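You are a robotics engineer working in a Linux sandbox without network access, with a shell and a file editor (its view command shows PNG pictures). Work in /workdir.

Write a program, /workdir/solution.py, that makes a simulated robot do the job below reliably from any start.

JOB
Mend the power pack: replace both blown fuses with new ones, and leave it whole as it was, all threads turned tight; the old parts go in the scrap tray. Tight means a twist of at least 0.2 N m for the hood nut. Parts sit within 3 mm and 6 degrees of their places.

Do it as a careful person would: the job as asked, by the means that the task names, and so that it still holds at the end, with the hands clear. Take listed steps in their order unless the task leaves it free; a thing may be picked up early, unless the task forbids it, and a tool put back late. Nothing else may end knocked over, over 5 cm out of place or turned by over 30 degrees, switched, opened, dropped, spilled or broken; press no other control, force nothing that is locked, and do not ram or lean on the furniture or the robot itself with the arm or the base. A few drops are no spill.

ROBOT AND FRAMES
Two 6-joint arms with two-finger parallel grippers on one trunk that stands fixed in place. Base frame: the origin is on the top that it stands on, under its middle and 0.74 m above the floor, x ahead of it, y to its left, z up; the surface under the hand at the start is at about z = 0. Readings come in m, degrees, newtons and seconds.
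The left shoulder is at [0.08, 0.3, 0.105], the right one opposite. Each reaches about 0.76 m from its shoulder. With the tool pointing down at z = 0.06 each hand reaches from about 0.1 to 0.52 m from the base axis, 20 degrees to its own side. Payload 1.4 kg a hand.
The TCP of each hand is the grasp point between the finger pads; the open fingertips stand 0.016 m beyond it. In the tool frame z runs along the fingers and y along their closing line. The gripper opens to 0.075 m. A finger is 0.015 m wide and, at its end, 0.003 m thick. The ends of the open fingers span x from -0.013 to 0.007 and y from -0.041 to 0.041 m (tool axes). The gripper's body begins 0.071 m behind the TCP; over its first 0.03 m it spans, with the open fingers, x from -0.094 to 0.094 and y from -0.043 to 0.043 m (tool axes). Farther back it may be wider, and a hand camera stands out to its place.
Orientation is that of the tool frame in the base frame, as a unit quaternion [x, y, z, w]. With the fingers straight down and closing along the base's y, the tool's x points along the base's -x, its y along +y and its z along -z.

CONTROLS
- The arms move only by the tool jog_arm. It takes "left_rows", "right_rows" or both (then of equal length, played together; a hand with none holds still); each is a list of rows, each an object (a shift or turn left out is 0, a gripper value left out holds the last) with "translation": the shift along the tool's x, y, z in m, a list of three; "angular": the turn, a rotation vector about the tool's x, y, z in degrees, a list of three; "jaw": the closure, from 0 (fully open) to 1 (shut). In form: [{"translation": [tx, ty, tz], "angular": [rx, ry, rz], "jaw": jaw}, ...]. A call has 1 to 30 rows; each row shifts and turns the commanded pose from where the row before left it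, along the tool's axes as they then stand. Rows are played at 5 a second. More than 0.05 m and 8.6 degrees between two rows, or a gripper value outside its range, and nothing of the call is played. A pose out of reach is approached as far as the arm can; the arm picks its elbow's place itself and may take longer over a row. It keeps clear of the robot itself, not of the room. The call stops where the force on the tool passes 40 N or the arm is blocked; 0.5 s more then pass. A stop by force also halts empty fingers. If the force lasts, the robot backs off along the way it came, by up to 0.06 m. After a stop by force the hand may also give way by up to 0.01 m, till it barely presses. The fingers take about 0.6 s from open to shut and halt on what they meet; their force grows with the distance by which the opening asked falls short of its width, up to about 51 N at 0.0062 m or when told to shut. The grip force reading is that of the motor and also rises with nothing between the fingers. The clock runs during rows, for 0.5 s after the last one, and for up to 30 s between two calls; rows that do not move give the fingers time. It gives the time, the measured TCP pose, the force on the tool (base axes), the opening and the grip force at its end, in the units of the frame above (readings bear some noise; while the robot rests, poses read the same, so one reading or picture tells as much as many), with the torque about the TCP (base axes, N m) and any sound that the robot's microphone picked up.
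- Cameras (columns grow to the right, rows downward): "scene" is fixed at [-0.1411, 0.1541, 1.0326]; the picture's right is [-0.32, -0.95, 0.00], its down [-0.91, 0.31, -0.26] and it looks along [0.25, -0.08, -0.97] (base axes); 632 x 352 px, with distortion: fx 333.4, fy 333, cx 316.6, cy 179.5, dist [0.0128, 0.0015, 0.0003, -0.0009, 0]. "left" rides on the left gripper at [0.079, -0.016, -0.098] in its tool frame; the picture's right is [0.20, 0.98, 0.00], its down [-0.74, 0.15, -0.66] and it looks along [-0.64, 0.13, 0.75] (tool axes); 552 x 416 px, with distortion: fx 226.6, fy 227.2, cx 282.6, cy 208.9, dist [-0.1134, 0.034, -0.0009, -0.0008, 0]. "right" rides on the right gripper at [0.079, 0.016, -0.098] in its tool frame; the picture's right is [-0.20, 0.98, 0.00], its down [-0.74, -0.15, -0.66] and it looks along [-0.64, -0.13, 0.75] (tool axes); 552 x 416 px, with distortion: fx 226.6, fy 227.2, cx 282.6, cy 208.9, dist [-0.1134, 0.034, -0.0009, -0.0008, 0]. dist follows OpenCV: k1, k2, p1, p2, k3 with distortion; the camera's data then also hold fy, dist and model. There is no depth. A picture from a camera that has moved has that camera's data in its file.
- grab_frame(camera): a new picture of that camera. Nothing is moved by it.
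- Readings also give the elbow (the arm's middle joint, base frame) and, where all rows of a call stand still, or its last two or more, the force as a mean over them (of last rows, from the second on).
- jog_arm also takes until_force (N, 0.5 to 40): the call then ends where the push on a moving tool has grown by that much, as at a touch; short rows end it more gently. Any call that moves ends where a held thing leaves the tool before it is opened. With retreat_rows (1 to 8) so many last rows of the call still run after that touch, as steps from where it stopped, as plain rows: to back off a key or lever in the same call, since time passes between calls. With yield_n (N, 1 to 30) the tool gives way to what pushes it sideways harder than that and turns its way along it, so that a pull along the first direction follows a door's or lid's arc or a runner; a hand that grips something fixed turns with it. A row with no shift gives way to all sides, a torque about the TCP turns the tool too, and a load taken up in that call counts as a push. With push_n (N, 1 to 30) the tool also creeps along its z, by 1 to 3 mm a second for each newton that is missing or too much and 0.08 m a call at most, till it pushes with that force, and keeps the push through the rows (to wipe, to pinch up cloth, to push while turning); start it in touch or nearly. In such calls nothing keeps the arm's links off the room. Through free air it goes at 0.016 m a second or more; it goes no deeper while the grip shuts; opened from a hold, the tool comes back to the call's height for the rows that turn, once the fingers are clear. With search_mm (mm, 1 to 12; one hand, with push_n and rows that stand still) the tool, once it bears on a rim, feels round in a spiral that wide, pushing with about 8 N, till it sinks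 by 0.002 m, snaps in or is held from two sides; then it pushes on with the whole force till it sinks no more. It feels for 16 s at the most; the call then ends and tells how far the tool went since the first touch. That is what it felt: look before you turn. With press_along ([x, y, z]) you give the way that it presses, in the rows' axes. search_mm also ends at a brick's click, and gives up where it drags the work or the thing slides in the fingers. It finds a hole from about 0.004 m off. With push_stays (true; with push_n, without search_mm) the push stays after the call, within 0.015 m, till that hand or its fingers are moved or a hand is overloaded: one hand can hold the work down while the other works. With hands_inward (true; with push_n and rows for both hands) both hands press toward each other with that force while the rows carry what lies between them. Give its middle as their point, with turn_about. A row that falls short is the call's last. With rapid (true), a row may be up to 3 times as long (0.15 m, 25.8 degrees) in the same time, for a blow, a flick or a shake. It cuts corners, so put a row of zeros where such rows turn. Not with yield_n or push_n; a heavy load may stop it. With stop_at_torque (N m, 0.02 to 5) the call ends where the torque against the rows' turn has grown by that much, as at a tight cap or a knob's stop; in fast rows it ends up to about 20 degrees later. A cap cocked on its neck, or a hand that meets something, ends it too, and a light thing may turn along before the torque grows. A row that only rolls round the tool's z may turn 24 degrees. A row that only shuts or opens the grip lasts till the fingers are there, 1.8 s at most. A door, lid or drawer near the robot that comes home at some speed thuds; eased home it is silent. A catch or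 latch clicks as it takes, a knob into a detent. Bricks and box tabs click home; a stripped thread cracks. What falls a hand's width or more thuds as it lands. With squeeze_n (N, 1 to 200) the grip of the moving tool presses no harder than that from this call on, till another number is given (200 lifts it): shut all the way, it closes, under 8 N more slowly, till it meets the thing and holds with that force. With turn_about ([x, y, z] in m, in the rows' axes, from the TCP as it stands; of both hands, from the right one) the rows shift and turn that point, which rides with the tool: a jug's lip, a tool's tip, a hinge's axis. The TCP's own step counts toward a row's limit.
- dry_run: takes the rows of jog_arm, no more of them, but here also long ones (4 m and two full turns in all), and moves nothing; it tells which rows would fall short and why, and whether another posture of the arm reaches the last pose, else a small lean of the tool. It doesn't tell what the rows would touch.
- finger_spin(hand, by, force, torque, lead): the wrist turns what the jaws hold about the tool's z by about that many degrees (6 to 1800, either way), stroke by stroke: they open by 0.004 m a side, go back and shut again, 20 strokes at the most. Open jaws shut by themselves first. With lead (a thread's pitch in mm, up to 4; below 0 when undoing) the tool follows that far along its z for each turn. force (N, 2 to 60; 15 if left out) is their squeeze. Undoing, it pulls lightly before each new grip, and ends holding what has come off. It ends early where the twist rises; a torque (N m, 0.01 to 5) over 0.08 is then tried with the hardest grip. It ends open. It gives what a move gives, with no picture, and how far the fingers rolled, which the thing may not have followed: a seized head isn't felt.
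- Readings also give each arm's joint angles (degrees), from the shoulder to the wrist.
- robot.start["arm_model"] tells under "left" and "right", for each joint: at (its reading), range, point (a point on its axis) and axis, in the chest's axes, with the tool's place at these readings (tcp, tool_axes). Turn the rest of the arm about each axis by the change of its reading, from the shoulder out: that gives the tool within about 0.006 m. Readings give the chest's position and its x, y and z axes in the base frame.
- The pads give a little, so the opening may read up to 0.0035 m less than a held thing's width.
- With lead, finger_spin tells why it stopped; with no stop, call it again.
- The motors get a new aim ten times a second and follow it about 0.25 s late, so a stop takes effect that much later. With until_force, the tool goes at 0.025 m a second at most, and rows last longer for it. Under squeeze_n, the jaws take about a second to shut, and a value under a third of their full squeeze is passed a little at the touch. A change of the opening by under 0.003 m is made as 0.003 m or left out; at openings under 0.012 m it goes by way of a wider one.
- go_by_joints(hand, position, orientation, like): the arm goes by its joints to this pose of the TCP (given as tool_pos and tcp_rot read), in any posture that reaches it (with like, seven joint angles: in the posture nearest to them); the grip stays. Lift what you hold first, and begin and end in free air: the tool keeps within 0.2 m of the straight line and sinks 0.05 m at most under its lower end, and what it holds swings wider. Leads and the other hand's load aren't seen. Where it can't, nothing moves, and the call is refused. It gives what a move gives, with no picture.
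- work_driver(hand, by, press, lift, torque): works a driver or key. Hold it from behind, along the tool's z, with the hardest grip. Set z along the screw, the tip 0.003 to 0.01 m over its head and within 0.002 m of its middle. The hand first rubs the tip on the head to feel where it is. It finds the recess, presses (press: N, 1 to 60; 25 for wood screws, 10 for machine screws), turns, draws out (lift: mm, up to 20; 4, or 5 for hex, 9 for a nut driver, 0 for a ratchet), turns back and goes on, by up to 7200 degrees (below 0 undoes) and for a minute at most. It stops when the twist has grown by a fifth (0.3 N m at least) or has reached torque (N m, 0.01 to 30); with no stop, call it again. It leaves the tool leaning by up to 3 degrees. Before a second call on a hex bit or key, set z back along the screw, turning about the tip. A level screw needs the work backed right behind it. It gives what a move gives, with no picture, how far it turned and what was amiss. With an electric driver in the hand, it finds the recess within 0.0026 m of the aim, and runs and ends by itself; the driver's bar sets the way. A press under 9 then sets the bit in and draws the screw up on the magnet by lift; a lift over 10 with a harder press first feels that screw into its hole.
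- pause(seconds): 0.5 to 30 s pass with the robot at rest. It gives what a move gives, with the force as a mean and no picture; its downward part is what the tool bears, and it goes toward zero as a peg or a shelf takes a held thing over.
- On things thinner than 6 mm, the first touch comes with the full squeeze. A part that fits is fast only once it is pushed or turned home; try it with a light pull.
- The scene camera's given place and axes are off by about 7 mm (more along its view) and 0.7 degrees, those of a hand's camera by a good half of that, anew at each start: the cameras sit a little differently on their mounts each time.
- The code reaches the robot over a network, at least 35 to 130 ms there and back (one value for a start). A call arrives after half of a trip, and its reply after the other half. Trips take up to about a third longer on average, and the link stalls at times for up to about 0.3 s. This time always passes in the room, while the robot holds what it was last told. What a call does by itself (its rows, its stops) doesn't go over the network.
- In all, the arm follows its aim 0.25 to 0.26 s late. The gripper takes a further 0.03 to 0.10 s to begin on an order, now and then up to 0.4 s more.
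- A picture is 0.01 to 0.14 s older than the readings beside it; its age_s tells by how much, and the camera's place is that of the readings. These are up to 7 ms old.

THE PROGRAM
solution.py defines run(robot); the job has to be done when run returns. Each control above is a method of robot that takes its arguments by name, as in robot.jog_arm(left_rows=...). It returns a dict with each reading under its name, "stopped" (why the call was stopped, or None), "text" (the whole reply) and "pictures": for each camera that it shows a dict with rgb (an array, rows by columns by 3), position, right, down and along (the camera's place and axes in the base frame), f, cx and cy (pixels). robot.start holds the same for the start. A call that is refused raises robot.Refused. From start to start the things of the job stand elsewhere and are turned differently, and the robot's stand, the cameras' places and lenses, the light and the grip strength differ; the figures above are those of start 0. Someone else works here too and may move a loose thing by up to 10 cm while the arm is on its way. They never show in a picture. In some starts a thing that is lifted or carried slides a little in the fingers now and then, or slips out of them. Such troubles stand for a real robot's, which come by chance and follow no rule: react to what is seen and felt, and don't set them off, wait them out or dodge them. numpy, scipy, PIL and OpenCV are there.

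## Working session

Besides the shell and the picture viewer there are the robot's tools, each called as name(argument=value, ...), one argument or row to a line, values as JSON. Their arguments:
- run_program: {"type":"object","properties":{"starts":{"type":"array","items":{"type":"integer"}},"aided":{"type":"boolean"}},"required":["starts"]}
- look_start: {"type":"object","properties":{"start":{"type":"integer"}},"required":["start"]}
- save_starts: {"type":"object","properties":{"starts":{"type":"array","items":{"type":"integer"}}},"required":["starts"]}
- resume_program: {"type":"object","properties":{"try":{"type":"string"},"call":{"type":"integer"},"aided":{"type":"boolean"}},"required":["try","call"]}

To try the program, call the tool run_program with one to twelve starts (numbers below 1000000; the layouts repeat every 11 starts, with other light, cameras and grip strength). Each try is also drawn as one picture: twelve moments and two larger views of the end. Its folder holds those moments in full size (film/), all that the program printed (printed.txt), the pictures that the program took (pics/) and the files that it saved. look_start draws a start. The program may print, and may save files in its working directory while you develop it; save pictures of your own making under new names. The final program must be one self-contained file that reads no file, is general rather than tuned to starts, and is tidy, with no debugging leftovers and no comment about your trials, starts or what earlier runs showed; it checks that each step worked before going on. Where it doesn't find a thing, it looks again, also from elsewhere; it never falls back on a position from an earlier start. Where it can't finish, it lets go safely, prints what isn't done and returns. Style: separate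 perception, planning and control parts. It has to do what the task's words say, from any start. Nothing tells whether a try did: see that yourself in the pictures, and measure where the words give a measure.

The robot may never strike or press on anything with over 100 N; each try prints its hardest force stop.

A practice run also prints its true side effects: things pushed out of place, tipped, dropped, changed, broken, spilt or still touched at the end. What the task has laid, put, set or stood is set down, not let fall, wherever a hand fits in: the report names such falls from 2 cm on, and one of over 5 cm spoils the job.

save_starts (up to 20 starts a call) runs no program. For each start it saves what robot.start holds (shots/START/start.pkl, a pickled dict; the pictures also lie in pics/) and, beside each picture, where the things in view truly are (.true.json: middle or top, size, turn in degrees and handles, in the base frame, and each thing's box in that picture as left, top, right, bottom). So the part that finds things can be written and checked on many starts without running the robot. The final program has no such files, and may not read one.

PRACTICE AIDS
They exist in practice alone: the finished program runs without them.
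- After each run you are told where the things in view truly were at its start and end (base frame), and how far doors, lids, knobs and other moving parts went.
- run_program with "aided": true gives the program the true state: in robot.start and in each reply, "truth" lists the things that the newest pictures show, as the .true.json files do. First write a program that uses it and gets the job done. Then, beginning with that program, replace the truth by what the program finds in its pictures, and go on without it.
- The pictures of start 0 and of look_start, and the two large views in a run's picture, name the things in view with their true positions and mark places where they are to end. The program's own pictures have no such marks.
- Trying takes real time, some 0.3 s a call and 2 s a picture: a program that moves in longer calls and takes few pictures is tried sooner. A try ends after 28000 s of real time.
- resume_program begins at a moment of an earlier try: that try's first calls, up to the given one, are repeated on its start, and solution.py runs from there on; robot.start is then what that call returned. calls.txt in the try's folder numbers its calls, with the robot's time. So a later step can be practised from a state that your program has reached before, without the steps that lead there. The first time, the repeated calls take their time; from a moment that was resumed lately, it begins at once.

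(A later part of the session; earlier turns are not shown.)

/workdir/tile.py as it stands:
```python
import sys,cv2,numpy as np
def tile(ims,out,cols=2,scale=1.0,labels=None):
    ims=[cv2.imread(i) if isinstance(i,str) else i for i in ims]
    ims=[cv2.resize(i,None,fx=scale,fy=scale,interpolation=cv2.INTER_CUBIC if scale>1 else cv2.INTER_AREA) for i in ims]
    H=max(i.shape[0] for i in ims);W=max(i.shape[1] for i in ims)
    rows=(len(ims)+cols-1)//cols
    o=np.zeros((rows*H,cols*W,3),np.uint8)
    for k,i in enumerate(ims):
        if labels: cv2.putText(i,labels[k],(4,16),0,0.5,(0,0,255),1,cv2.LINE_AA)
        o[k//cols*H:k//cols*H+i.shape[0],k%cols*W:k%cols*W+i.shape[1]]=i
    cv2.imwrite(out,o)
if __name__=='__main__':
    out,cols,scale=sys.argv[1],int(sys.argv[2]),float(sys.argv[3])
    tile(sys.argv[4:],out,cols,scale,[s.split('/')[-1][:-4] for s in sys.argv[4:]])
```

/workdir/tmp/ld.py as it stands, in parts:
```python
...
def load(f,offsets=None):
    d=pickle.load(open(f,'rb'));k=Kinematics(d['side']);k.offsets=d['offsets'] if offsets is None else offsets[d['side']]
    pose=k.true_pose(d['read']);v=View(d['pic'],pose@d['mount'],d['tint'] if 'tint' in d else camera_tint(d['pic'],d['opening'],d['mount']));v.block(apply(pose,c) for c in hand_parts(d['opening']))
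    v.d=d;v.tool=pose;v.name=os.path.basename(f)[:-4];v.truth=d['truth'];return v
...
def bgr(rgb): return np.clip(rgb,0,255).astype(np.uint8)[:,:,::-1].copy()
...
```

View /workdir/tmp/a.png

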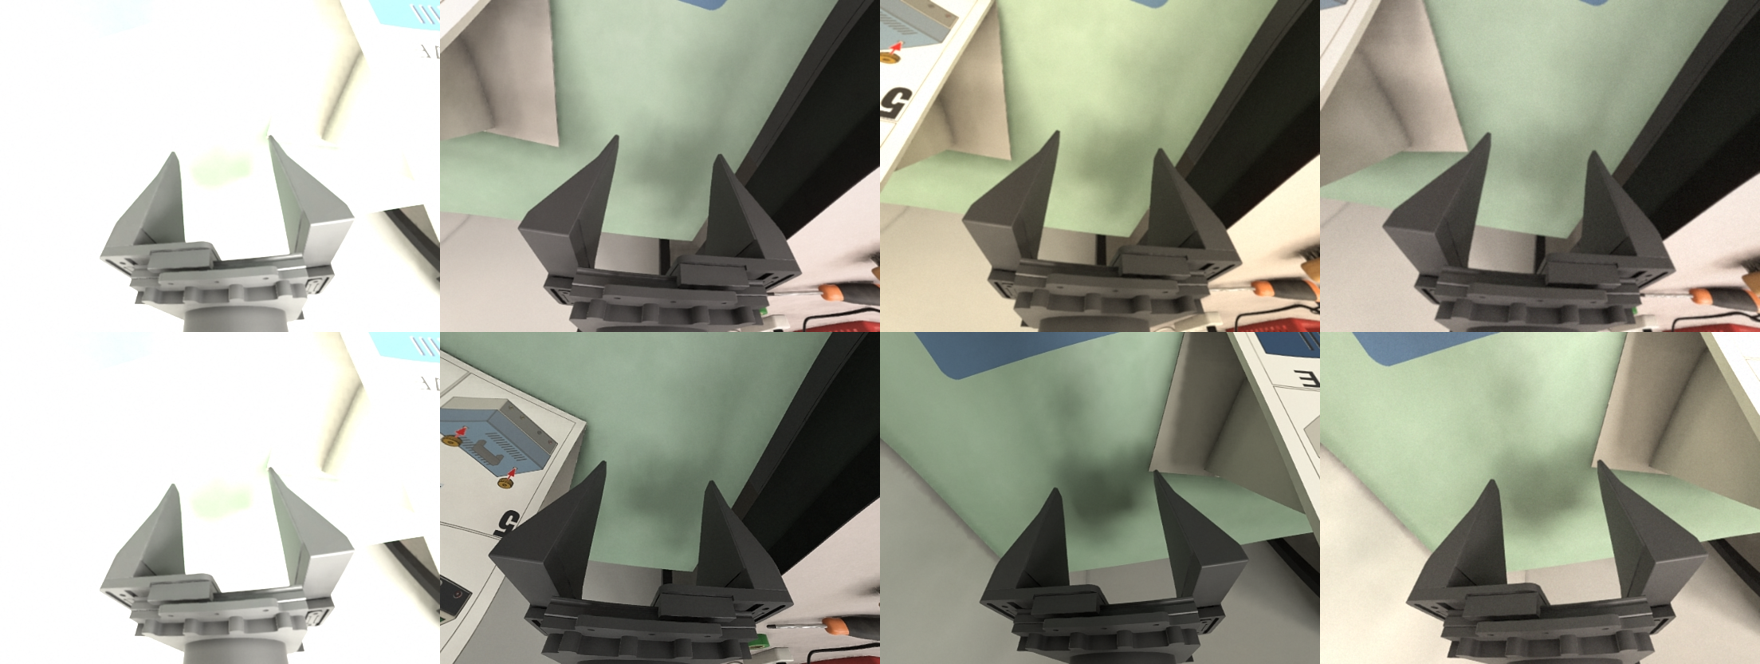

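```bash
cd /workdir; sed -n 1,95p src/dev_wrap.py | cut -c1-190; tail -12 runs/062_start96/log.txt | cut -c1-170 | head -8; grep -n "class Kinematics" -A95 src/p1_geometry.py | sed -n 1,100p
```

```text
# ---------------------------------------------------------------- development wrapper
import glob, os, pickle, time, traceback
np.set_printoptions(precision=4, suppress=True, linewidth=200)
CALLS = [0]
TRUTH = [None]
STEP_START = [0]


def log(*a):
    with open("log.txt", "a") as f:
        f.write(" ".join(map(str, a)) + "\n")


def P(pose):
    if pose is None:
        return "None"
    return "(%.1f %.1f %.1f | yaw %.1f tilt %.1f)" % (*(pose[:3, 3] * 1e3), yaw_of(pose), min(tilt_of(pose), 180 - tilt_of(pose)))


class Proxy:
    def __init__(self, robot):
        self._r = robot
        self.start, self.Refused = robot.start, robot.Refused
        TRUTH[0] = robot.start.get("truth")

    def __getattr__(self, name):
        def call(**kw):
            r = getattr(self._r, name)(**kw)
            CALLS[0] += 1
            STEP_START[0] += name == "dry_run"
            if CALLS[0] > STEP_START[0] + 260:
                raise RuntimeError("too many calls in this step")
            self.last = r
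            if r.get("truth") is not None:
                TRUTH[0] = r["truth"]
            if name == "dry_run" and "fall short" in r["text"]:
                log("   dry:", r["text"][:110])
            return r
        return call


_play, _look = Arm.play, Arm.look


def play(self, aims, opening=None, **options):
    import sys
    names, f = [], sys._getframe(1)
    while f is not None and len(names) < 4:
        if not f.f_code.co_name.startswith(("<", "_wrapped")):
            names.append(f.f_code.co_name)
        f = f.f_back
    try:
        return _play(self, aims, opening, **options)
    finally:
        r, s = self.robot.last, self.side
        f1 = lambda v: " ".join("%.1f" % x for x in v)
        p = self.pose
        log(f"#{CALLS[0]} {s[0]} {'<'.join(names[:3])} {len(aims)} ({f1(p[:3, 3] * 1e3)} y{wrapped(yaw_of(p) - 180):.0f} t{180 - tilt_of(p):.1f}) lag", f1((aims[-1][:3, 3] - self.read[:3, 3]
            "/ %.1f" % turn_between(self.read, aims[-1])[2], "Fz", r[s + "_force"][2], "Tz", r[s + "_ft_torque"][2], "w%.1f g%.0f" % (self.opening * 1e3, r[s + "_grasp_force"]),
            r["stopped"] or "", r.get("heard", ""))


def look(self):
    import sys
    view = _look(self)
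    r = self.robot.last
    tag = sys._getframe(1).f_code.co_name
    view.truth, view.name = r.get("truth"), f"{CALLS[0]:03d}_{self.side[0]}_{tag}"
    pickle.dump({"pic": r["pictures"][self.side], "truth": r.get("truth"), "side": self.side, "read": self.read, "mount": self.mount,
                 "offsets": self.kinematics.offsets.copy(), "opening": self.opening, "tint": self.tint, "pose": self.pose,
                 "held": None if self.held is None else self.held.kind, "hold": self.hold}, open(view.name + ".pkl", "wb"))
    log("   look", view.name)
    return view


Arm.play, Arm.look = play, look


def traced(owner, name, show=lambda out: out):
    inner = owner[name] if isinstance(owner, dict) else getattr(owner, name)

    def _wrapped(*a, **k):
        t = time.process_time()
        out = inner(*a, **k)
        log(f"   {name} ->", show(out), "%.2fs" % (time.process_time() - t))
        return out
    if isinstance(owner, dict):
        owner[name] = _wrapped
    else:
        setattr(owner, name, _wrapped)


for _n in ("find_hood", "find_board", "calibrate_joints"):
   sees new fuse False None (145.4 188.4 9.0 | yaw 88.5 tilt 0.0)
#1021 l go<try_to_go<search 5 (213.2 187.6 158.8 y-36 t0.1) lag 0.6 0.7 1.1 / -0.3 Fz 0.9 Tz 0.02 w48.3 g0  
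   look 1022_l_search
   fit_shape tray moved [1.7 1.5 0. ] 0.63
   sees_tray -> True 0.22s
   sees new fuse True tray (143.1 190.9 9.0 | yaw 95.1 tilt 0.0)
   dry: left hand would fall short: row 20 (row 20: the arm would meet the robot's body; short by 0.004 m and 0.0 degr
   PRINT [] olution.py", line 2475, in play
105:class Kinematics:
106-    """One arm. Its true joint angles are the motors' readings plus `offsets`."""
107-
108-    LIMITS = np.array([[-148, 173], [-88, 118], [2, 175], [-88, 88], [2, 178], [-118, 118]], float)
109-    UPPER_ARM, FOREARM, WRIST, TOOL = 0.264, (0.245, 0, 0.06), 0.074, np.array([0.044, 0, 0.1663])
110-
111-    def __init__(self, side):
112-        self.sign = 1 if side == "left" else -1
113-        self.base = np.array([0.06, 0.3 * self.sign, 0.105])
114-        self.offsets = np.zeros(6)
115-
116-    def skeleton(self, q):
117-        """The shoulder, the elbow, the wrist's frame (x pointing outward) and the tool's pose."""
118-        plane = turn(-self.sign * q[0] * Z)
119-        shoulder = self.base + plane @ (0.02 * X)
120-        elbow = shoulder + plane @ turn(q[1] * Y) @ (self.UPPER_ARM * Z)
121-        pitched = plane @ turn((q[1] + q[2] + q[3] - 180) * Y)
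122-        wrist = elbow + plane @ turn((q[1] + q[2] - 90) * Y) @ self.FOREARM - pitched @ (self.WRIST * Z)
123-        rotation = pitched @ turn(self.sign * (q[4] - 90) * X) @ turn(self.sign * q[5] * Z) @ FINGERS_DOWN
124-        return shoulder, elbow, frame(wrist, pitched), frame(wrist + rotation @ self.TOOL, rotation)
125-
126-    def forward(self, q):
127-        return self.skeleton(q)[3]
128-
129-    def joints(self, pose):
130-        """The joint angles for a pose; where it is too far, those of the stretched arm, off limits."""
131-        wrist = pose[:3, 3] - pose[:3, :3] @ self.TOOL - self.base
132-        bearing = np.degrees(np.arctan2(wrist[1], wrist[0]))
133-        hand = turn(-bearing * Z) @ pose[:3, :3] @ FINGERS_DOWN
134-        pitch = np.arctan2(hand[0, 2], hand[2, 2])
135-        roll = -np.arcsin(np.clip(hand[1, 2], -1, 1))
136-        spin = np.arctan2(hand[1, 0], hand[1, 1])
137-        out = np.hypot(wrist[0], wrist[1]) - 0.02 + self.WRIST * np.sin(pitch)
138-        up = wrist[2] + self.WRIST * np.cos(pitch)
139-        upper, fore = self.UPPER_ARM, np.linalg.norm(self.FOREARM)
140-        cosine = (out ** 2 + up ** 2 - upper ** 2 - fore ** 2) / (2 * upper * fore)
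141-        if abs(cosine) > 0.98:
142-            return np.full(6, 999.0)
143-        bend = np.arccos(cosine)
144-        shoulder = np.arctan2(out, up) - np.arctan2(fore * np.sin(bend), upper + fore * cosine)
145-        elbow = bend + np.arctan2(self.FOREARM[2], self.FOREARM[0])
146-        return np.degrees([-self.sign * np.radians(bearing), shoulder, elbow, pitch + np.pi - shoulder - elbow,
147-                           self.sign * roll + np.pi / 2, self.sign * spin])
148-
149-    def true_pose(self, read):
150-        return self.forward(self.joints(read) + self.offsets)
151-
152-    def read_pose(self, true):
153-        return self.forward(self.joints(true) - self.offsets)
154-
155-    def slack(self, true):
156-        """How far the nearest joint is from its limit with the tool at this pose."""
157-        q = self.joints(true) - self.offsets
158-        return min((q - self.LIMITS[:, 0]).min(), (self.LIMITS[:, 1] - q).min())
159-
160-    def bearing(self, pose):
161-        return np.degrees(np.arctan2(pose[1, 3] - self.base[1], pose[0, 3] - self.base[0]))
162-
163-    def radius(self, pose):
164-        return np.linalg.norm(pose[:2, 3] - self.base[:2])
165-
166-    def polar(self, radius, bearing, height):
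167-        return np.append((self.base + radius * heading(bearing))[:2], height)
168-
169-
170-# The pack's frame lies on the table under its middle, with x along it and y toward its back.
171-# The hood's frame has the same origin while the hood is on.
172-PACK_HALF = np.array([0.09, 0.06])
173-DECK, HOOD_TOP, HANDLE_TOP, STUD_TOP = 0.046, 0.09, 0.118, 0.101
174-BOARD_HALF = np.array([0.082, 0.052])
175-STUDS = [np.array([x, 0, STUD_TOP]) for x in (-0.072, 0.072)]
176-HOLDERS = [np.array([x, -0.028, 0.0615]) for x in (-0.029, 0.029)]  # the middles of seated fuses
177-SLOT_PITCH, SLOT_WIDTH, SLOT_SPAN, SLOTS = 0.008, 0.00236, (0.024, 0.050), 13
178-NUT_RADIUS, NUT_HEIGHT, BORE, THREAD_PITCH = 0.013, 0.014, 0.003, 0.001
179-NUT_SEATED, NUT_FREE = HOOD_TOP + NUT_HEIGHT / 2, 0.103  # the heights of its middle at the two ends of the thread
180-FUSE_RADIUS, FUSE_LENGTH = 0.005, 0.038
181-TRAY_HALF, TRAY_FLOOR, TRAY_RIM, TRAY_WALL = np.array([0.065, 0.05]), 0.004, 0.022, 0.003
182-REST_HALF, REST_BASE, REST_TOP = np.array([0.03, 0.045]), 0.01, 0.022
183-CRADLES = [np.array([x, y, 0]) for x in (-0.015, 0.015) for y in (-0.024, 0.024)]  # on the fuse rest
184-LEAFLET_WIDTH, LEAFLET_LEAN, LEAFLET_LENGTH = 0.42, 33.0, 0.32
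185-HANDLE_WIDTH = 0.015
186-# A nut is a disc on a collar. Dropped, it may lie with the collar up, or stand on its edge with that toward its -x.
187-# Each quarter turn brings it one place nearer to the head of this list.
188-NUTS = ("nut", "nut on edge", "overturned nut")
189-FLAT_NUTS, FUSES = ("nut", "overturned nut"), ("new fuse", "blown fuse")
190-HALF_SIZE = {"nut on edge": (NUT_HEIGHT / 2, NUT_RADIUS, NUT_RADIUS),
191-             **dict.fromkeys(FLAT_NUTS, (NUT_RADIUS, NUT_RADIUS, NUT_HEIGHT / 2)),
192-             **dict.fromkeys(FUSES, (FUSE_LENGTH / 2, FUSE_RADIUS, FUSE_RADIUS))}
193-HEIGHT_AT_REST = {"hood": -DECK, **{kind: half[2] for kind, half in HALF_SIZE.items()}}  # of a thing's origin
194-FINGERTIP = 0.0156  # beyond the TCP
195-CAMERA = np.array([0.079, 0, -0.098])  # about where it is in the tool frame
196-
197-
198-def cylinder(radius, *heights):
199-    """Points on level circles about the z axis."""
200-    return np.array([radius * heading(angle) + height * Z for height in heights for angle in range(0, 360, 12)])
```

```bash
cd /workdir; awk '/trapped/{f=1} f' runs/062_start96/log.txt | grep -v "fit_shape\|sees_tray\|dry:\|detour" | cut -c1-135 | head -48;  cd tmp; cat > t159.py <<'E'
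from ld import *
ims=[]
for f in sorted(glob.glob('/workdir/runs/062_start96/6*_close_in.pkl'))[:6]+sorted(glob.glob('/workdir/runs/062_start113/6[5-9]*_close_in.pkl'))[:6]:
    v=load(f);im=cv2.resize(bgr(v.rgb[80:260,180:380]),None,fx=1.5,fy=1.5);cv2.putText(im,v.name[:5],(3,20),0,0.7,(0,255,255),2);ims.append(im)
tile(ims,'a.png',6,1)
E
python3 t159.py
```

```text
===== trapped 602
   PRINT new fuse rel [-32, -42, 9] t117 tray [190, 155]
#604 l go<try_to_go<search 8 (215.0 189.9 159.3 y-36 t0.3) lag -1.3 -1.6 0.6 / -0.1 Fz 0.4 Tz -0.07 w16.3 g0  
   look 605_l_search
   sees new fuse True tray (143.2 191.5 9.0 | yaw 94.9 tilt 0.0)
#607 l go<try_to_go<approach 6 (150.3 192.9 71.9 y5 t0.2) lag -2.7 -1.1 -2.2 / 0.2 Fz 1.2 Tz -0.01 w48.3 g0  
   approach -> ('left', Grasp(width=0.038, gap=0.005, yaw=270, lean=0, roll=0, offset=0.0055)) 1.79s
   look 608_l_close_in
   sees new fuse True tray (145.1 188.4 9.0 | yaw 89.5 tilt 0.0)
#609 l press<press<move 5 (151.3 194.2 111.3 y5 t0.2) lag -0.9 -1.2 0.5 / -0.2 Fz -1.0 Tz -0.01 w48.3 g0  
#611 l go<try_to_go<approach 2 (145.9 189.5 69.6 y-0 t0.0) lag 1.2 -1.1 -0.0 / -0.3 Fz 1.0 Tz 0.0 w48.3 g0  
   approach -> ('left', Grasp(width=0.038, gap=0.005, yaw=270, lean=0, roll=0, offset=0.003)) 1.91s
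   look 612_l_close_in
   sees new fuse True tray (145.9 188.9 9.0 | yaw 88.0 tilt 0.0)
#613 l press<press<move 4 (147.4 188.9 44.9 y-2 t0.3) lag 0.5 -0.1 -0.3 / -0.4 Fz 1.1 Tz 0.02 w48.3 g0  
   look 614_l_close_in
   sees new fuse False tray (145.9 188.9 9.0 | yaw 88.0 tilt 0.0)
#615 l press<press<move 5 (145.8 189.7 83.8 y-2 t0.2) lag 1.6 -0.6 1.0 / 0.2 Fz -0.7 Tz -0.01 w48.3 g0  
#617 l go<try_to_go<search 9 (131.1 125.6 158.8 y-68 t0.1) lag 0.1 -1.8 1.2 / -0.1 Fz 0.5 Tz 0.05 w48.3 g0  
   look 618_l_search
   sees new fuse False None (145.9 188.9 9.0 | yaw 88.0 tilt 0.0)
#620 l go<try_to_go<search 5 (212.4 189.9 158.8 y-36 t0.5) lag 1.4 -1.6 1.2 / -0.0 Fz 0.0 Tz -0.01 w48.3 g0  
   look 621_l_search
   sees new fuse True tray (142.8 191.7 9.0 | yaw 95.9 tilt 0.0)
#623 l go<try_to_go<approach 6 (148.3 193.3 71.8 y6 t0.3) lag -1.0 -1.2 -2.2 / 0.2 Fz 0.8 Tz 0.0 w48.3 g0  
   approach -> ('left', Grasp(width=0.038, gap=0.005, yaw=270, lean=0, roll=0, offset=0.0055)) 1.72s
   look 624_l_close_in
   sees new fuse False tray (142.8 191.7 9.0 | yaw 95.9 tilt 0.0)
#625 l press<press<move 5 (147.4 194.5 111.2 y6 t0.1) lag 0.6 -1.1 0.6 / 0.0 Fz -0.8 Tz 0.01 w48.3 g0  
#627 l go<try_to_go<search 10 (130.2 126.1 159.6 y-68 t0.2) lag 1.0 -2.3 0.4 / -0.2 Fz -0.5 Tz 0.02 w48.3 g0  
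   look 628_l_search
   sees new fuse False None (142.8 191.7 9.0 | yaw 95.9 tilt 0.0)
#630 l go<try_to_go<search 5 (211.9 187.2 158.3 y-36 t0.2) lag 1.9 1.1 1.7 / -0.0 Fz -3.0 Tz -0.01 w48.3 g0  
   look 631_l_search
   sees new fuse True tray (142.7 191.8 9.0 | yaw 94.8 tilt 0.0)
#633 l go<try_to_go<approach 6 (146.6 190.7 67.1 y5 t0.2) lag 0.6 1.5 2.5 / 0.0 Fz 0.7 Tz 0.0 w48.3 g0  
   approach -> ('left', Grasp(width=0.038, gap=0.005, yaw=270, lean=0, roll=0, offset=0.0055)) 1.64s
   look 634_l_close_in
   sees new fuse False tray (142.7 191.8 9.0 | yaw 94.8 tilt 0.0)
#635 l press<press<move 4 (145.4 190.4 106.1 y5 t0.1) lag 1.1 0.5 1.1 / 0.0 Fz -2.8 Tz 0.03 w48.3 g0  
#637 l go<try_to_go<search 10 (129.1 123.3 159.5 y-68 t0.1) lag 2.1 0.5 0.4 / -0.1 Fz -1.7 Tz 0.04 w48.3 g0  
   look 638_l_search
   sees new fuse False None (142.7 191.8 9.0 | yaw 94.8 tilt 0.0)
#640 l go<try_to_go<search 5 (213.4 189.1 160.0 y-36 t0.0) lag 0.4 -0.8 0.0 / -0.1 Fz -1.2 Tz 0.03 w48.3 g0  
   look 641_l_search
   sees new fuse False None (142.7 191.8 9.0 | yaw 94.8 tilt 0.0)
#643 l go<try_to_go<search 9 (26.6 112.0 161.3 y-100 t0.4) lag 0.4 0.8 -1.4 / -0.0 Fz 0.5 Tz 0.02 w48.3 g0  
   look 644_l_search
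```

View /workdir/tmp/a.png

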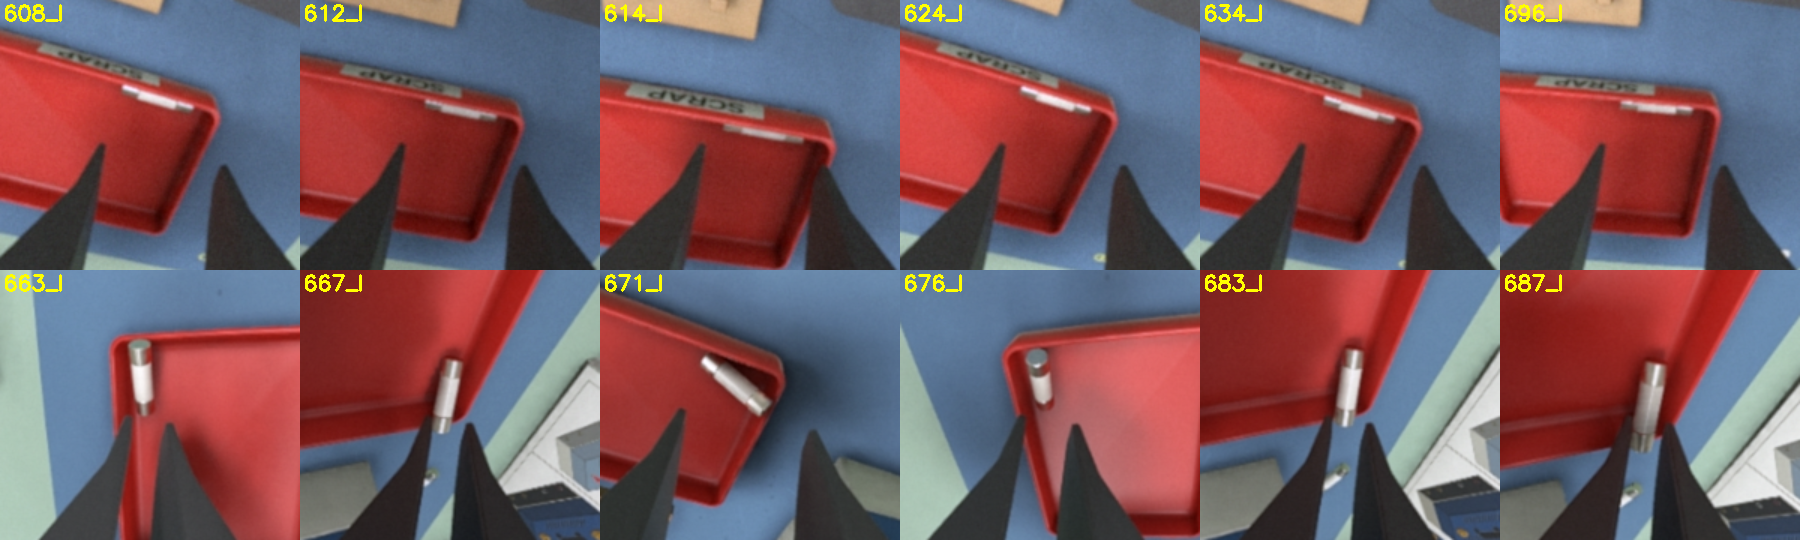

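```bash
cd /workdir/src; ls; wc -l p*.py; diff -r /workdir/backup/src_061 . -x '__pycache__' -x 'main.py' | head -120
```

```text
build.py
dev_wrap.py
main.py
p0_head.py
p1_geometry.py
p2_perception.py
p3_planning.py
p4_control.py
p5_job.py
rs.sh
x_clip.py
x_corner.py
x_drop.py
x_dry.py
x_flip.py
x_fuse.py
x_job.py
x_nut.py
x_survey.py
x_t.py
x_turn.py
    20 p0_head.py
   274 p1_geometry.py
   794 p2_perception.py
   410 p3_planning.py
   375 p4_control.py
   541 p5_job.py
  2414 total
diff -r -x __pycache__ -x main.py /workdir/backup/src_061/p2_perception.py ./p2_perception.py
699,701c699,701
<                     expected = thing.place is not None and apart(pose, thing.pose) < 0.006
<                     if certainty + 0.23 * (expected and kind == thing.kind) > SURE:
<                         found.append((certainty + 0.3 * expected + 0.08 * (kind == thing.kind), pose, kind, surface))
---
>                     moved, same = apart(pose, thing.pose) if thing.place else np.inf, kind == thing.kind
>                     if certainty + 0.23 * (same and moved < 0.008) > SURE:
>                         found.append((certainty + 0.3 * max(0.0, 1 - moved / 0.04) + 0.08 * same, pose, kind, surface))
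diff -r -x __pycache__ -x main.py /workdir/backup/src_061/p3_planning.py ./p3_planning.py
232,233c232,233
<         if kind in NUTS[1:]:
<             return self.lean == TURNING_LEANS[0] and self.offset == 0 and (kind in FLAT_NUTS or self.yaw == 0)
---
>         if kind in TURNING_GRASPS:
>             return (replace(self, yaw=0) if kind in FLAT_NUTS else self) == TURNING_GRASPS[kind]
237a238,240
> # With these offsets a nut is just over the table when the hand has leant the other way, so that it doesn't tumble.
> TURNING_GRASPS = {kind: Grasp(2 * NUT_RADIUS, 0.008, 0, TURNING_LEANS[0], 0, offset)
>                   for kind, offset in (("nut on edge", 0.009), ("overturned nut", 0))}
250,251c253,254
<         return [Grasp(NUT_HEIGHT if yaw % 180 else 2 * NUT_RADIUS, 0.008, yaw, lean)
<                 for yaw in range(0, 360, 90) for lean in leans]
---
>         return [TURNING_GRASPS[kind]] + [Grasp(NUT_HEIGHT if yaw % 180 else 2 * NUT_RADIUS, 0.008, yaw, lean)
>                                          for yaw in range(0, 360, 90) for lean in leans]
279a283,284
>     if thing.kind in TURNING_GRASPS:
>         crooked = 0 if grasp.is_square(thing.kind) else crooked + REGRASP_COST
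Only in .: x_turn.py
```

```bash
cd /workdir/src; sed -n 205,410p p3_planning.py
```

```text
    @property
    def standoff(self):
        """How much higher than planned the hand stops when its lower fingertip meets the surface."""
        return (self.opening / 2 + 0.0025) * np.sin(np.radians(abs(self.roll)))

    def tool(self, thing):
        """The tool's pose for this grasp of the thing where it is."""
        yaw = yaw_of(thing.pose) + self.yaw
        rotation = turn(yaw * Z) @ turn(self.roll * X) @ turn(-self.lean * Y) @ FINGERS_DOWN
        if thing.kind == "hood":
            return frame(apply(thing.pose, HOOD_GRIP_HEIGHT * Z), rotation) @ frame(0.004 * X)
        along_pads = -0.001 + 0.007 * np.sin(np.radians(self.lean))
        between_pads = np.array([along_pads, 0, FINGERTIP - HEIGHT_AT_REST[thing.kind]])
        return frame(thing.pose[:3, 3] + self.offset * heading(yaw) - rotation @ between_pads, rotation)

    def hold(self, thing, tool):
        """The thing's pose in the tool frame once the fingers have shut on it and squared it up."""
        seen = inverse(tool) @ thing.pose
        pitch = np.degrees(np.arctan2(-seen[0, 2], -seen[2, 2]))
        yaw = 90 * round(self.yaw / 90)
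        spin = 0 if thing.kind in FLAT_NUTS else -(yaw % 180) if thing.kind in FUSES else 180 - yaw
        return frame(seen[:3, 3] * [1, 0, 1], turn(pitch * Y) @ turn(180 * X) @ turn(spin * Z))

    def is_square(self, kind):
        """Whether the thing can be mounted straight from this grasp, or a nut that lies wrong be turned."""
        if kind == "hood":
            return self.lean == HOOD_LEAN and self.yaw == 0
        if kind in TURNING_GRASPS:
            return (replace(self, yaw=0) if kind in FLAT_NUTS else self) == TURNING_GRASPS[kind]
        return self.lean == self.offset == 0 and (kind == "nut" or self.yaw % 180 == 0 and abs(self.roll) <= 10)


HOOD_GRASP = Grasp(HANDLE_WIDTH, 0.012, 0, HOOD_LEAN)
# With these offsets a nut is just over the table when the hand has leant the other way, so that it doesn't tumble.
TURNING_GRASPS = {kind: Grasp(2 * NUT_RADIUS, 0.008, 0, TURNING_LEANS[0], 0, offset)
                  for kind, offset in (("nut on edge", 0.009), ("overturned nut", 0))}
REGRASP_COST = 20  # of a grasp after which the thing has to be set down and taken again


def grasp_choices(kind):
    leans, rolls = (0, 10, -10, 20, -20, 30, -30, 40), (0, 10, -10, 20, -20)
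    if kind == "hood":
        return [replace(HOOD_GRASP, yaw=yaw, lean=lean * HOOD_LEAN) for yaw in (0, 180) for lean in (-1, 0, 1, 2)]
    if kind in FLAT_NUTS:
        in_corner = itertools.product(range(0, 360, 10), (0, 20, -20), (0.006, 0.01))
        return ([Grasp(2 * NUT_RADIUS, 0.008, yaw, lean) for yaw in range(0, 360, 20) for lean in leans]
                + [Grasp(2 * NUT_RADIUS, 0.003, yaw, lean, 0, offset) for yaw, lean, offset in in_corner])
    if kind == "nut on edge":
        return [TURNING_GRASPS[kind]] + [Grasp(NUT_HEIGHT if yaw % 180 else 2 * NUT_RADIUS, 0.008, yaw, lean)
                                         for yaw in range(0, 360, 90) for lean in leans]
    ways = [(0.007, 0, 0), (0.004, 0, 0), (0.008, 18, 0), (0.008, -18, 0)]
    ways += [(0.006, 0, offset) for offset in (-0.014, -0.007, 0.007, 0.014)]
    across = [Grasp(2 * FUSE_RADIUS, gap, flip + askew, lean, roll, offset)
              for flip in (0, 180) for lean in leans for roll in rolls for gap, askew, offset in ways]
    by_the_ends = [Grasp(FUSE_LENGTH, 0.005, yaw, lean, 0, offset) for yaw in (90, 270)
                   for lean in (*leans, 45) for offset in (0, 0.003, 0.0055, -0.0055, -0.008)]
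    at_wall = itertools.product((0, 180), (0, 20, -20), (25, -25), (0, 0.007, -0.007))
    return across + by_the_ends + [Grasp(2 * FUSE_RADIUS, 0.0015, *stance) for stance in at_wall]


def is_screened(thing, tool, obstacles):
    """Whether an obstacle hides a thing from the camera of a hand that comes down to this pose."""
    sight = np.linspace(thing.pose[:3, 3], apply(tool, CAMERA - 0.03 * Z), 16)
    return distance_to(sight[2:], obstacles).min() < 0.004


def grasp_cost(kinematics, thing, grasp, obstacles):
    """How poor a grasp is. Places aren't known exactly, so one that seems to graze something is a last resort."""
    tool = grasp.tool(thing)
    room = room_to_work(kinematics, tool, hand_points(grasp.opening), obstacles)
    if room < -0.004:
        return np.inf
    q, radius = kinematics.joints(tool), kinematics.radius(tool)
    askew = 0 if thing.kind in FLAT_NUTS else abs(wrapped(grasp.yaw, 90))
    cramped = 60 * max(0.0, 1 - room / 0.012) + 3e4 * max(0.0, 0.001 - room) + 5e3 * max(0.0, 0.007 - grasp.gap)
    crooked = 0.3 * abs(grasp.lean) + 0.7 * abs(grasp.roll) + 0.6 * askew + 1e3 * abs(grasp.offset)
    strained = 0.05 * abs(q[5]) + 2 * max(0.0, q[2] - 146) + 800 * max(0.0, radius - 0.26) ** 2
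    blind = thing.kind != "hood" and is_screened(thing, tool, obstacles)
    if thing.kind in TURNING_GRASPS:
        crooked = 0 if grasp.is_square(thing.kind) else crooked + REGRASP_COST
    return cramped + crooked + strained + 40 * blind + REGRASP_COST * (not grasp.is_square(thing.kind))


def plan_grasps(world, thing, arms):
    """The possible ways to take a loose thing, as (cost, kinematics, grasp)."""
    obstacles = world.around(thing)
    plans = [(grasp_cost(kinematics, thing, grasp, obstacles), kinematics, grasp)
             for kinematics in arms for grasp in grasp_choices(thing.kind)]
    return [plan for plan in plans if plan[0] < np.inf]


def facing(kinematics, pose):
    """The pose, or the same turned half round, whichever has its x toward the arm's foot."""
    return aligned(pose, level((0, 0, 0), kinematics.bearing(pose) + 180))


def plan_set_downs(world, kinematics, thing, hold, opening, places):
    """Tool poses that put the held thing at one of these (cost, pose) places, the best first."""
    points, obstacles = hand_points(opening), world.obstacles(without=[thing])
    ranked = []
    for cost, place in places:
        tool = place @ inverse(hold)
        tool = shifted(tool, -min(0.0, apply(tool, points)[:, 2].min() - place[2, 3] + HEIGHT_AT_REST[thing.kind]) * Z)
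        room = room_to_work(kinematics, tool, points, obstacles)
        if room > 0:
            ranked.append((cost + 60 * max(0.0, 1 - room / ROOM) + 0.1 * abs(kinematics.joints(tool)[5]), tool))
    return [tool for _, tool in sorted(ranked, key=itemgetter(0))]


def inland(points):
    """How far points are from the table's edge."""
    return (TABLE_HALF - np.abs(points - TABLE_MIDDLE[:3, 3])[..., :2]).min(-1)


def table_places(world, thing, giver, taker, keep_free=()):
    """Places on the table where the giver can put a thing and the taker can grasp it squarely, as (cost, pose)."""
    spots = lattice((-0.06, -0.56, HEIGHT_AT_REST[thing.kind]), (0.4, 0.4, HEIGHT_AT_REST[thing.kind]), 0.02)
    radii = np.array([np.linalg.norm((spots - kinematics.base)[:, :2], axis=1) for kinematics in {giver, taker}])
    near = (radii.max(0) < 0.4) & (radii.min(0) > 0.14)
    spots = spots[near]
    way, *off_used = [np.linalg.norm((spots - pose[:3, 3])[:, :2], axis=1) for pose in (thing.pose, *thing.spots)]
    costs = 2000 * ((radii[:, near] - 0.21) ** 2).sum(0) + 50 * way + 40 * sum(off < 0.05 for off in off_used)
    if thing.kind != "hood":  # it could roll off the table if it fell
        costs += 150 * way + 100 * np.maximum(1 - inland(spots) / 0.2, 0)
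    obstacles, places = world.obstacles(without=[thing]) + list(keep_free), []
    for yaw in range(0, 360, 30):
        footprints = spots[:, None] + apply(level((0, 0, 0), yaw), underside(thing))
        off_trunk = distance_to_rod(footprints, *TRUNK[0])
        clear = np.min([distance_to(footprints, obstacles), off_trunk, inland(footprints)], (0, 2))
        bare = np.minimum(world.table.bare_around(footprints).min(1), clear)
        crowding = 100 * np.maximum(1 - bare / 0.08, 0) ** 2 + 150 * (bare < 0.01)
        free = clear > 0.01
        places += [(cost, level(spot, yaw)) for cost, spot in zip((costs + crowding)[free], spots[free])]
    square = [grasp for grasp in grasp_choices(thing.kind) if grasp.is_square(thing.kind) and not grasp.roll]
    good = ((cost, pose) for cost, pose in sorted(places, key=itemgetter(0))
            if any(grasp_cost(taker, Thing(thing.kind, pose), grasp, obstacles) < REGRASP_COST for grasp in square))
    return list(itertools.islice(good, 240))


def tray_places(world, thing):
    """Places in the tray for a blown fuse, as (cost, pose)."""
    obstacles, places = world.obstacles(without=[thing]), []
    for x, yaw in itertools.product((-0.022, 0, 0.022), range(0, 360, 30)):
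        pose = world.tray @ level((x, 0, TRAY_FLOOR + FUSE_RADIUS), yaw)
        clear = distance_to(apply(pose, FUSE_SHAPE[0]), obstacles).min()
        if clear > 0.004:
            places.append((10 * (x == 0) + 40 * max(0.0, 1 - clear / ROOM), pose))  # leaving room for the other one
    return places


def yaw_over_stud(kinematics, pack, stud):
    """A yaw of the hand askew to the pack, at which its camera sees the hood's slots past the fingers."""
    bearing = kinematics.bearing(stud)
    return bearing + wrapped(yaw_of(pack) + 45 - bearing, 90)


def feeling_round(*circles):
    """Level shifts at which to feel for a hole: none at first, then round circles given as (radius, count)."""
    return [np.zeros(3)] + [radius * heading(360 * i / count) for radius, count in circles for i in range(count)]


def stroke_range(kinematics, nut):
    """The lowest and the highest yaw to which the hand can turn about a nut at this point."""
    middle = kinematics.bearing(frame(nut))

    def fits(yaw):
        return kinematics.slack(pointing_down(nut + 0.015 * Z, yaw)) > JOINT_SLACK

    def swing(side):
        return next((by for by in range(0, 120, 5) if not fits(middle + side * (by + 10))), 120)

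    return middle - swing(-1), middle + swing(1)


# ---- where to look from --------------------------------------------------------------

LOOKOUT_HEIGHT = 0.16
HOME = (-15, 0.2, 0)  # the bearing toward the other arm, the radius and the hand's spin
TOUR = [HOME, (30, 0.21, 0), (105, 0.18, -65), (70, 0.21, 0), (70, 0.21, 90)]


def station(kinematics, bearing, radius, spin):
    position = kinematics.polar(radius, -kinematics.sign * bearing, LOOKOUT_HEIGHT)
    return within_reach(kinematics, pointing_down(position, -kinematics.sign * (bearing + spin)))


def pack_lookouts(kinematics, pack):
    """Poses over the nearer half of the pack that differ as much as they can."""
    stud = min((apply(pack, stud) for stud in STUDS), key=lambda point: np.linalg.norm(point - kinematics.base))
    for share, spin in ((0.5, 65), (1, 0), (0.5, -65)):
        at = levelled(shifted(pack, share * (stud - pack[:3, 3])), LOOKOUT_HEIGHT)
        yield within_reach(kinematics, pointing_down(at[:3, 3], kinematics.bearing(at) - kinematics.sign * spin))


def lookouts(arms, near):
    """(kinematics, pose) pairs from which to search the table, beginning near a pose."""
    rings = [(bearing, 0.19) for bearing in range(-60, 136, 32)] + [(bearing, 0.29) for bearing in range(36, 111, 24)]
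    pairs = [(kinematics, station(kinematics, bearing, radius, spin))
             for kinematics in arms for bearing, radius in rings for spin in (0, -75, 75)]
    pairs = [(kinematics, pose) for kinematics, pose in pairs if pose is not None]
    chosen = []
    while pairs:  # a pose like one that was used already comes later
        costs = [apart(pose, near) + 0.1 * sum(apart(pose, used) < 0.03 for _, used in chosen)
                 + 0.05 * (bool(chosen) and kinematics is not chosen[-1][0]) for kinematics, pose in pairs]
        chosen.append(pairs.pop(int(np.argmin(costs))))
        yield chosen[-1]
```

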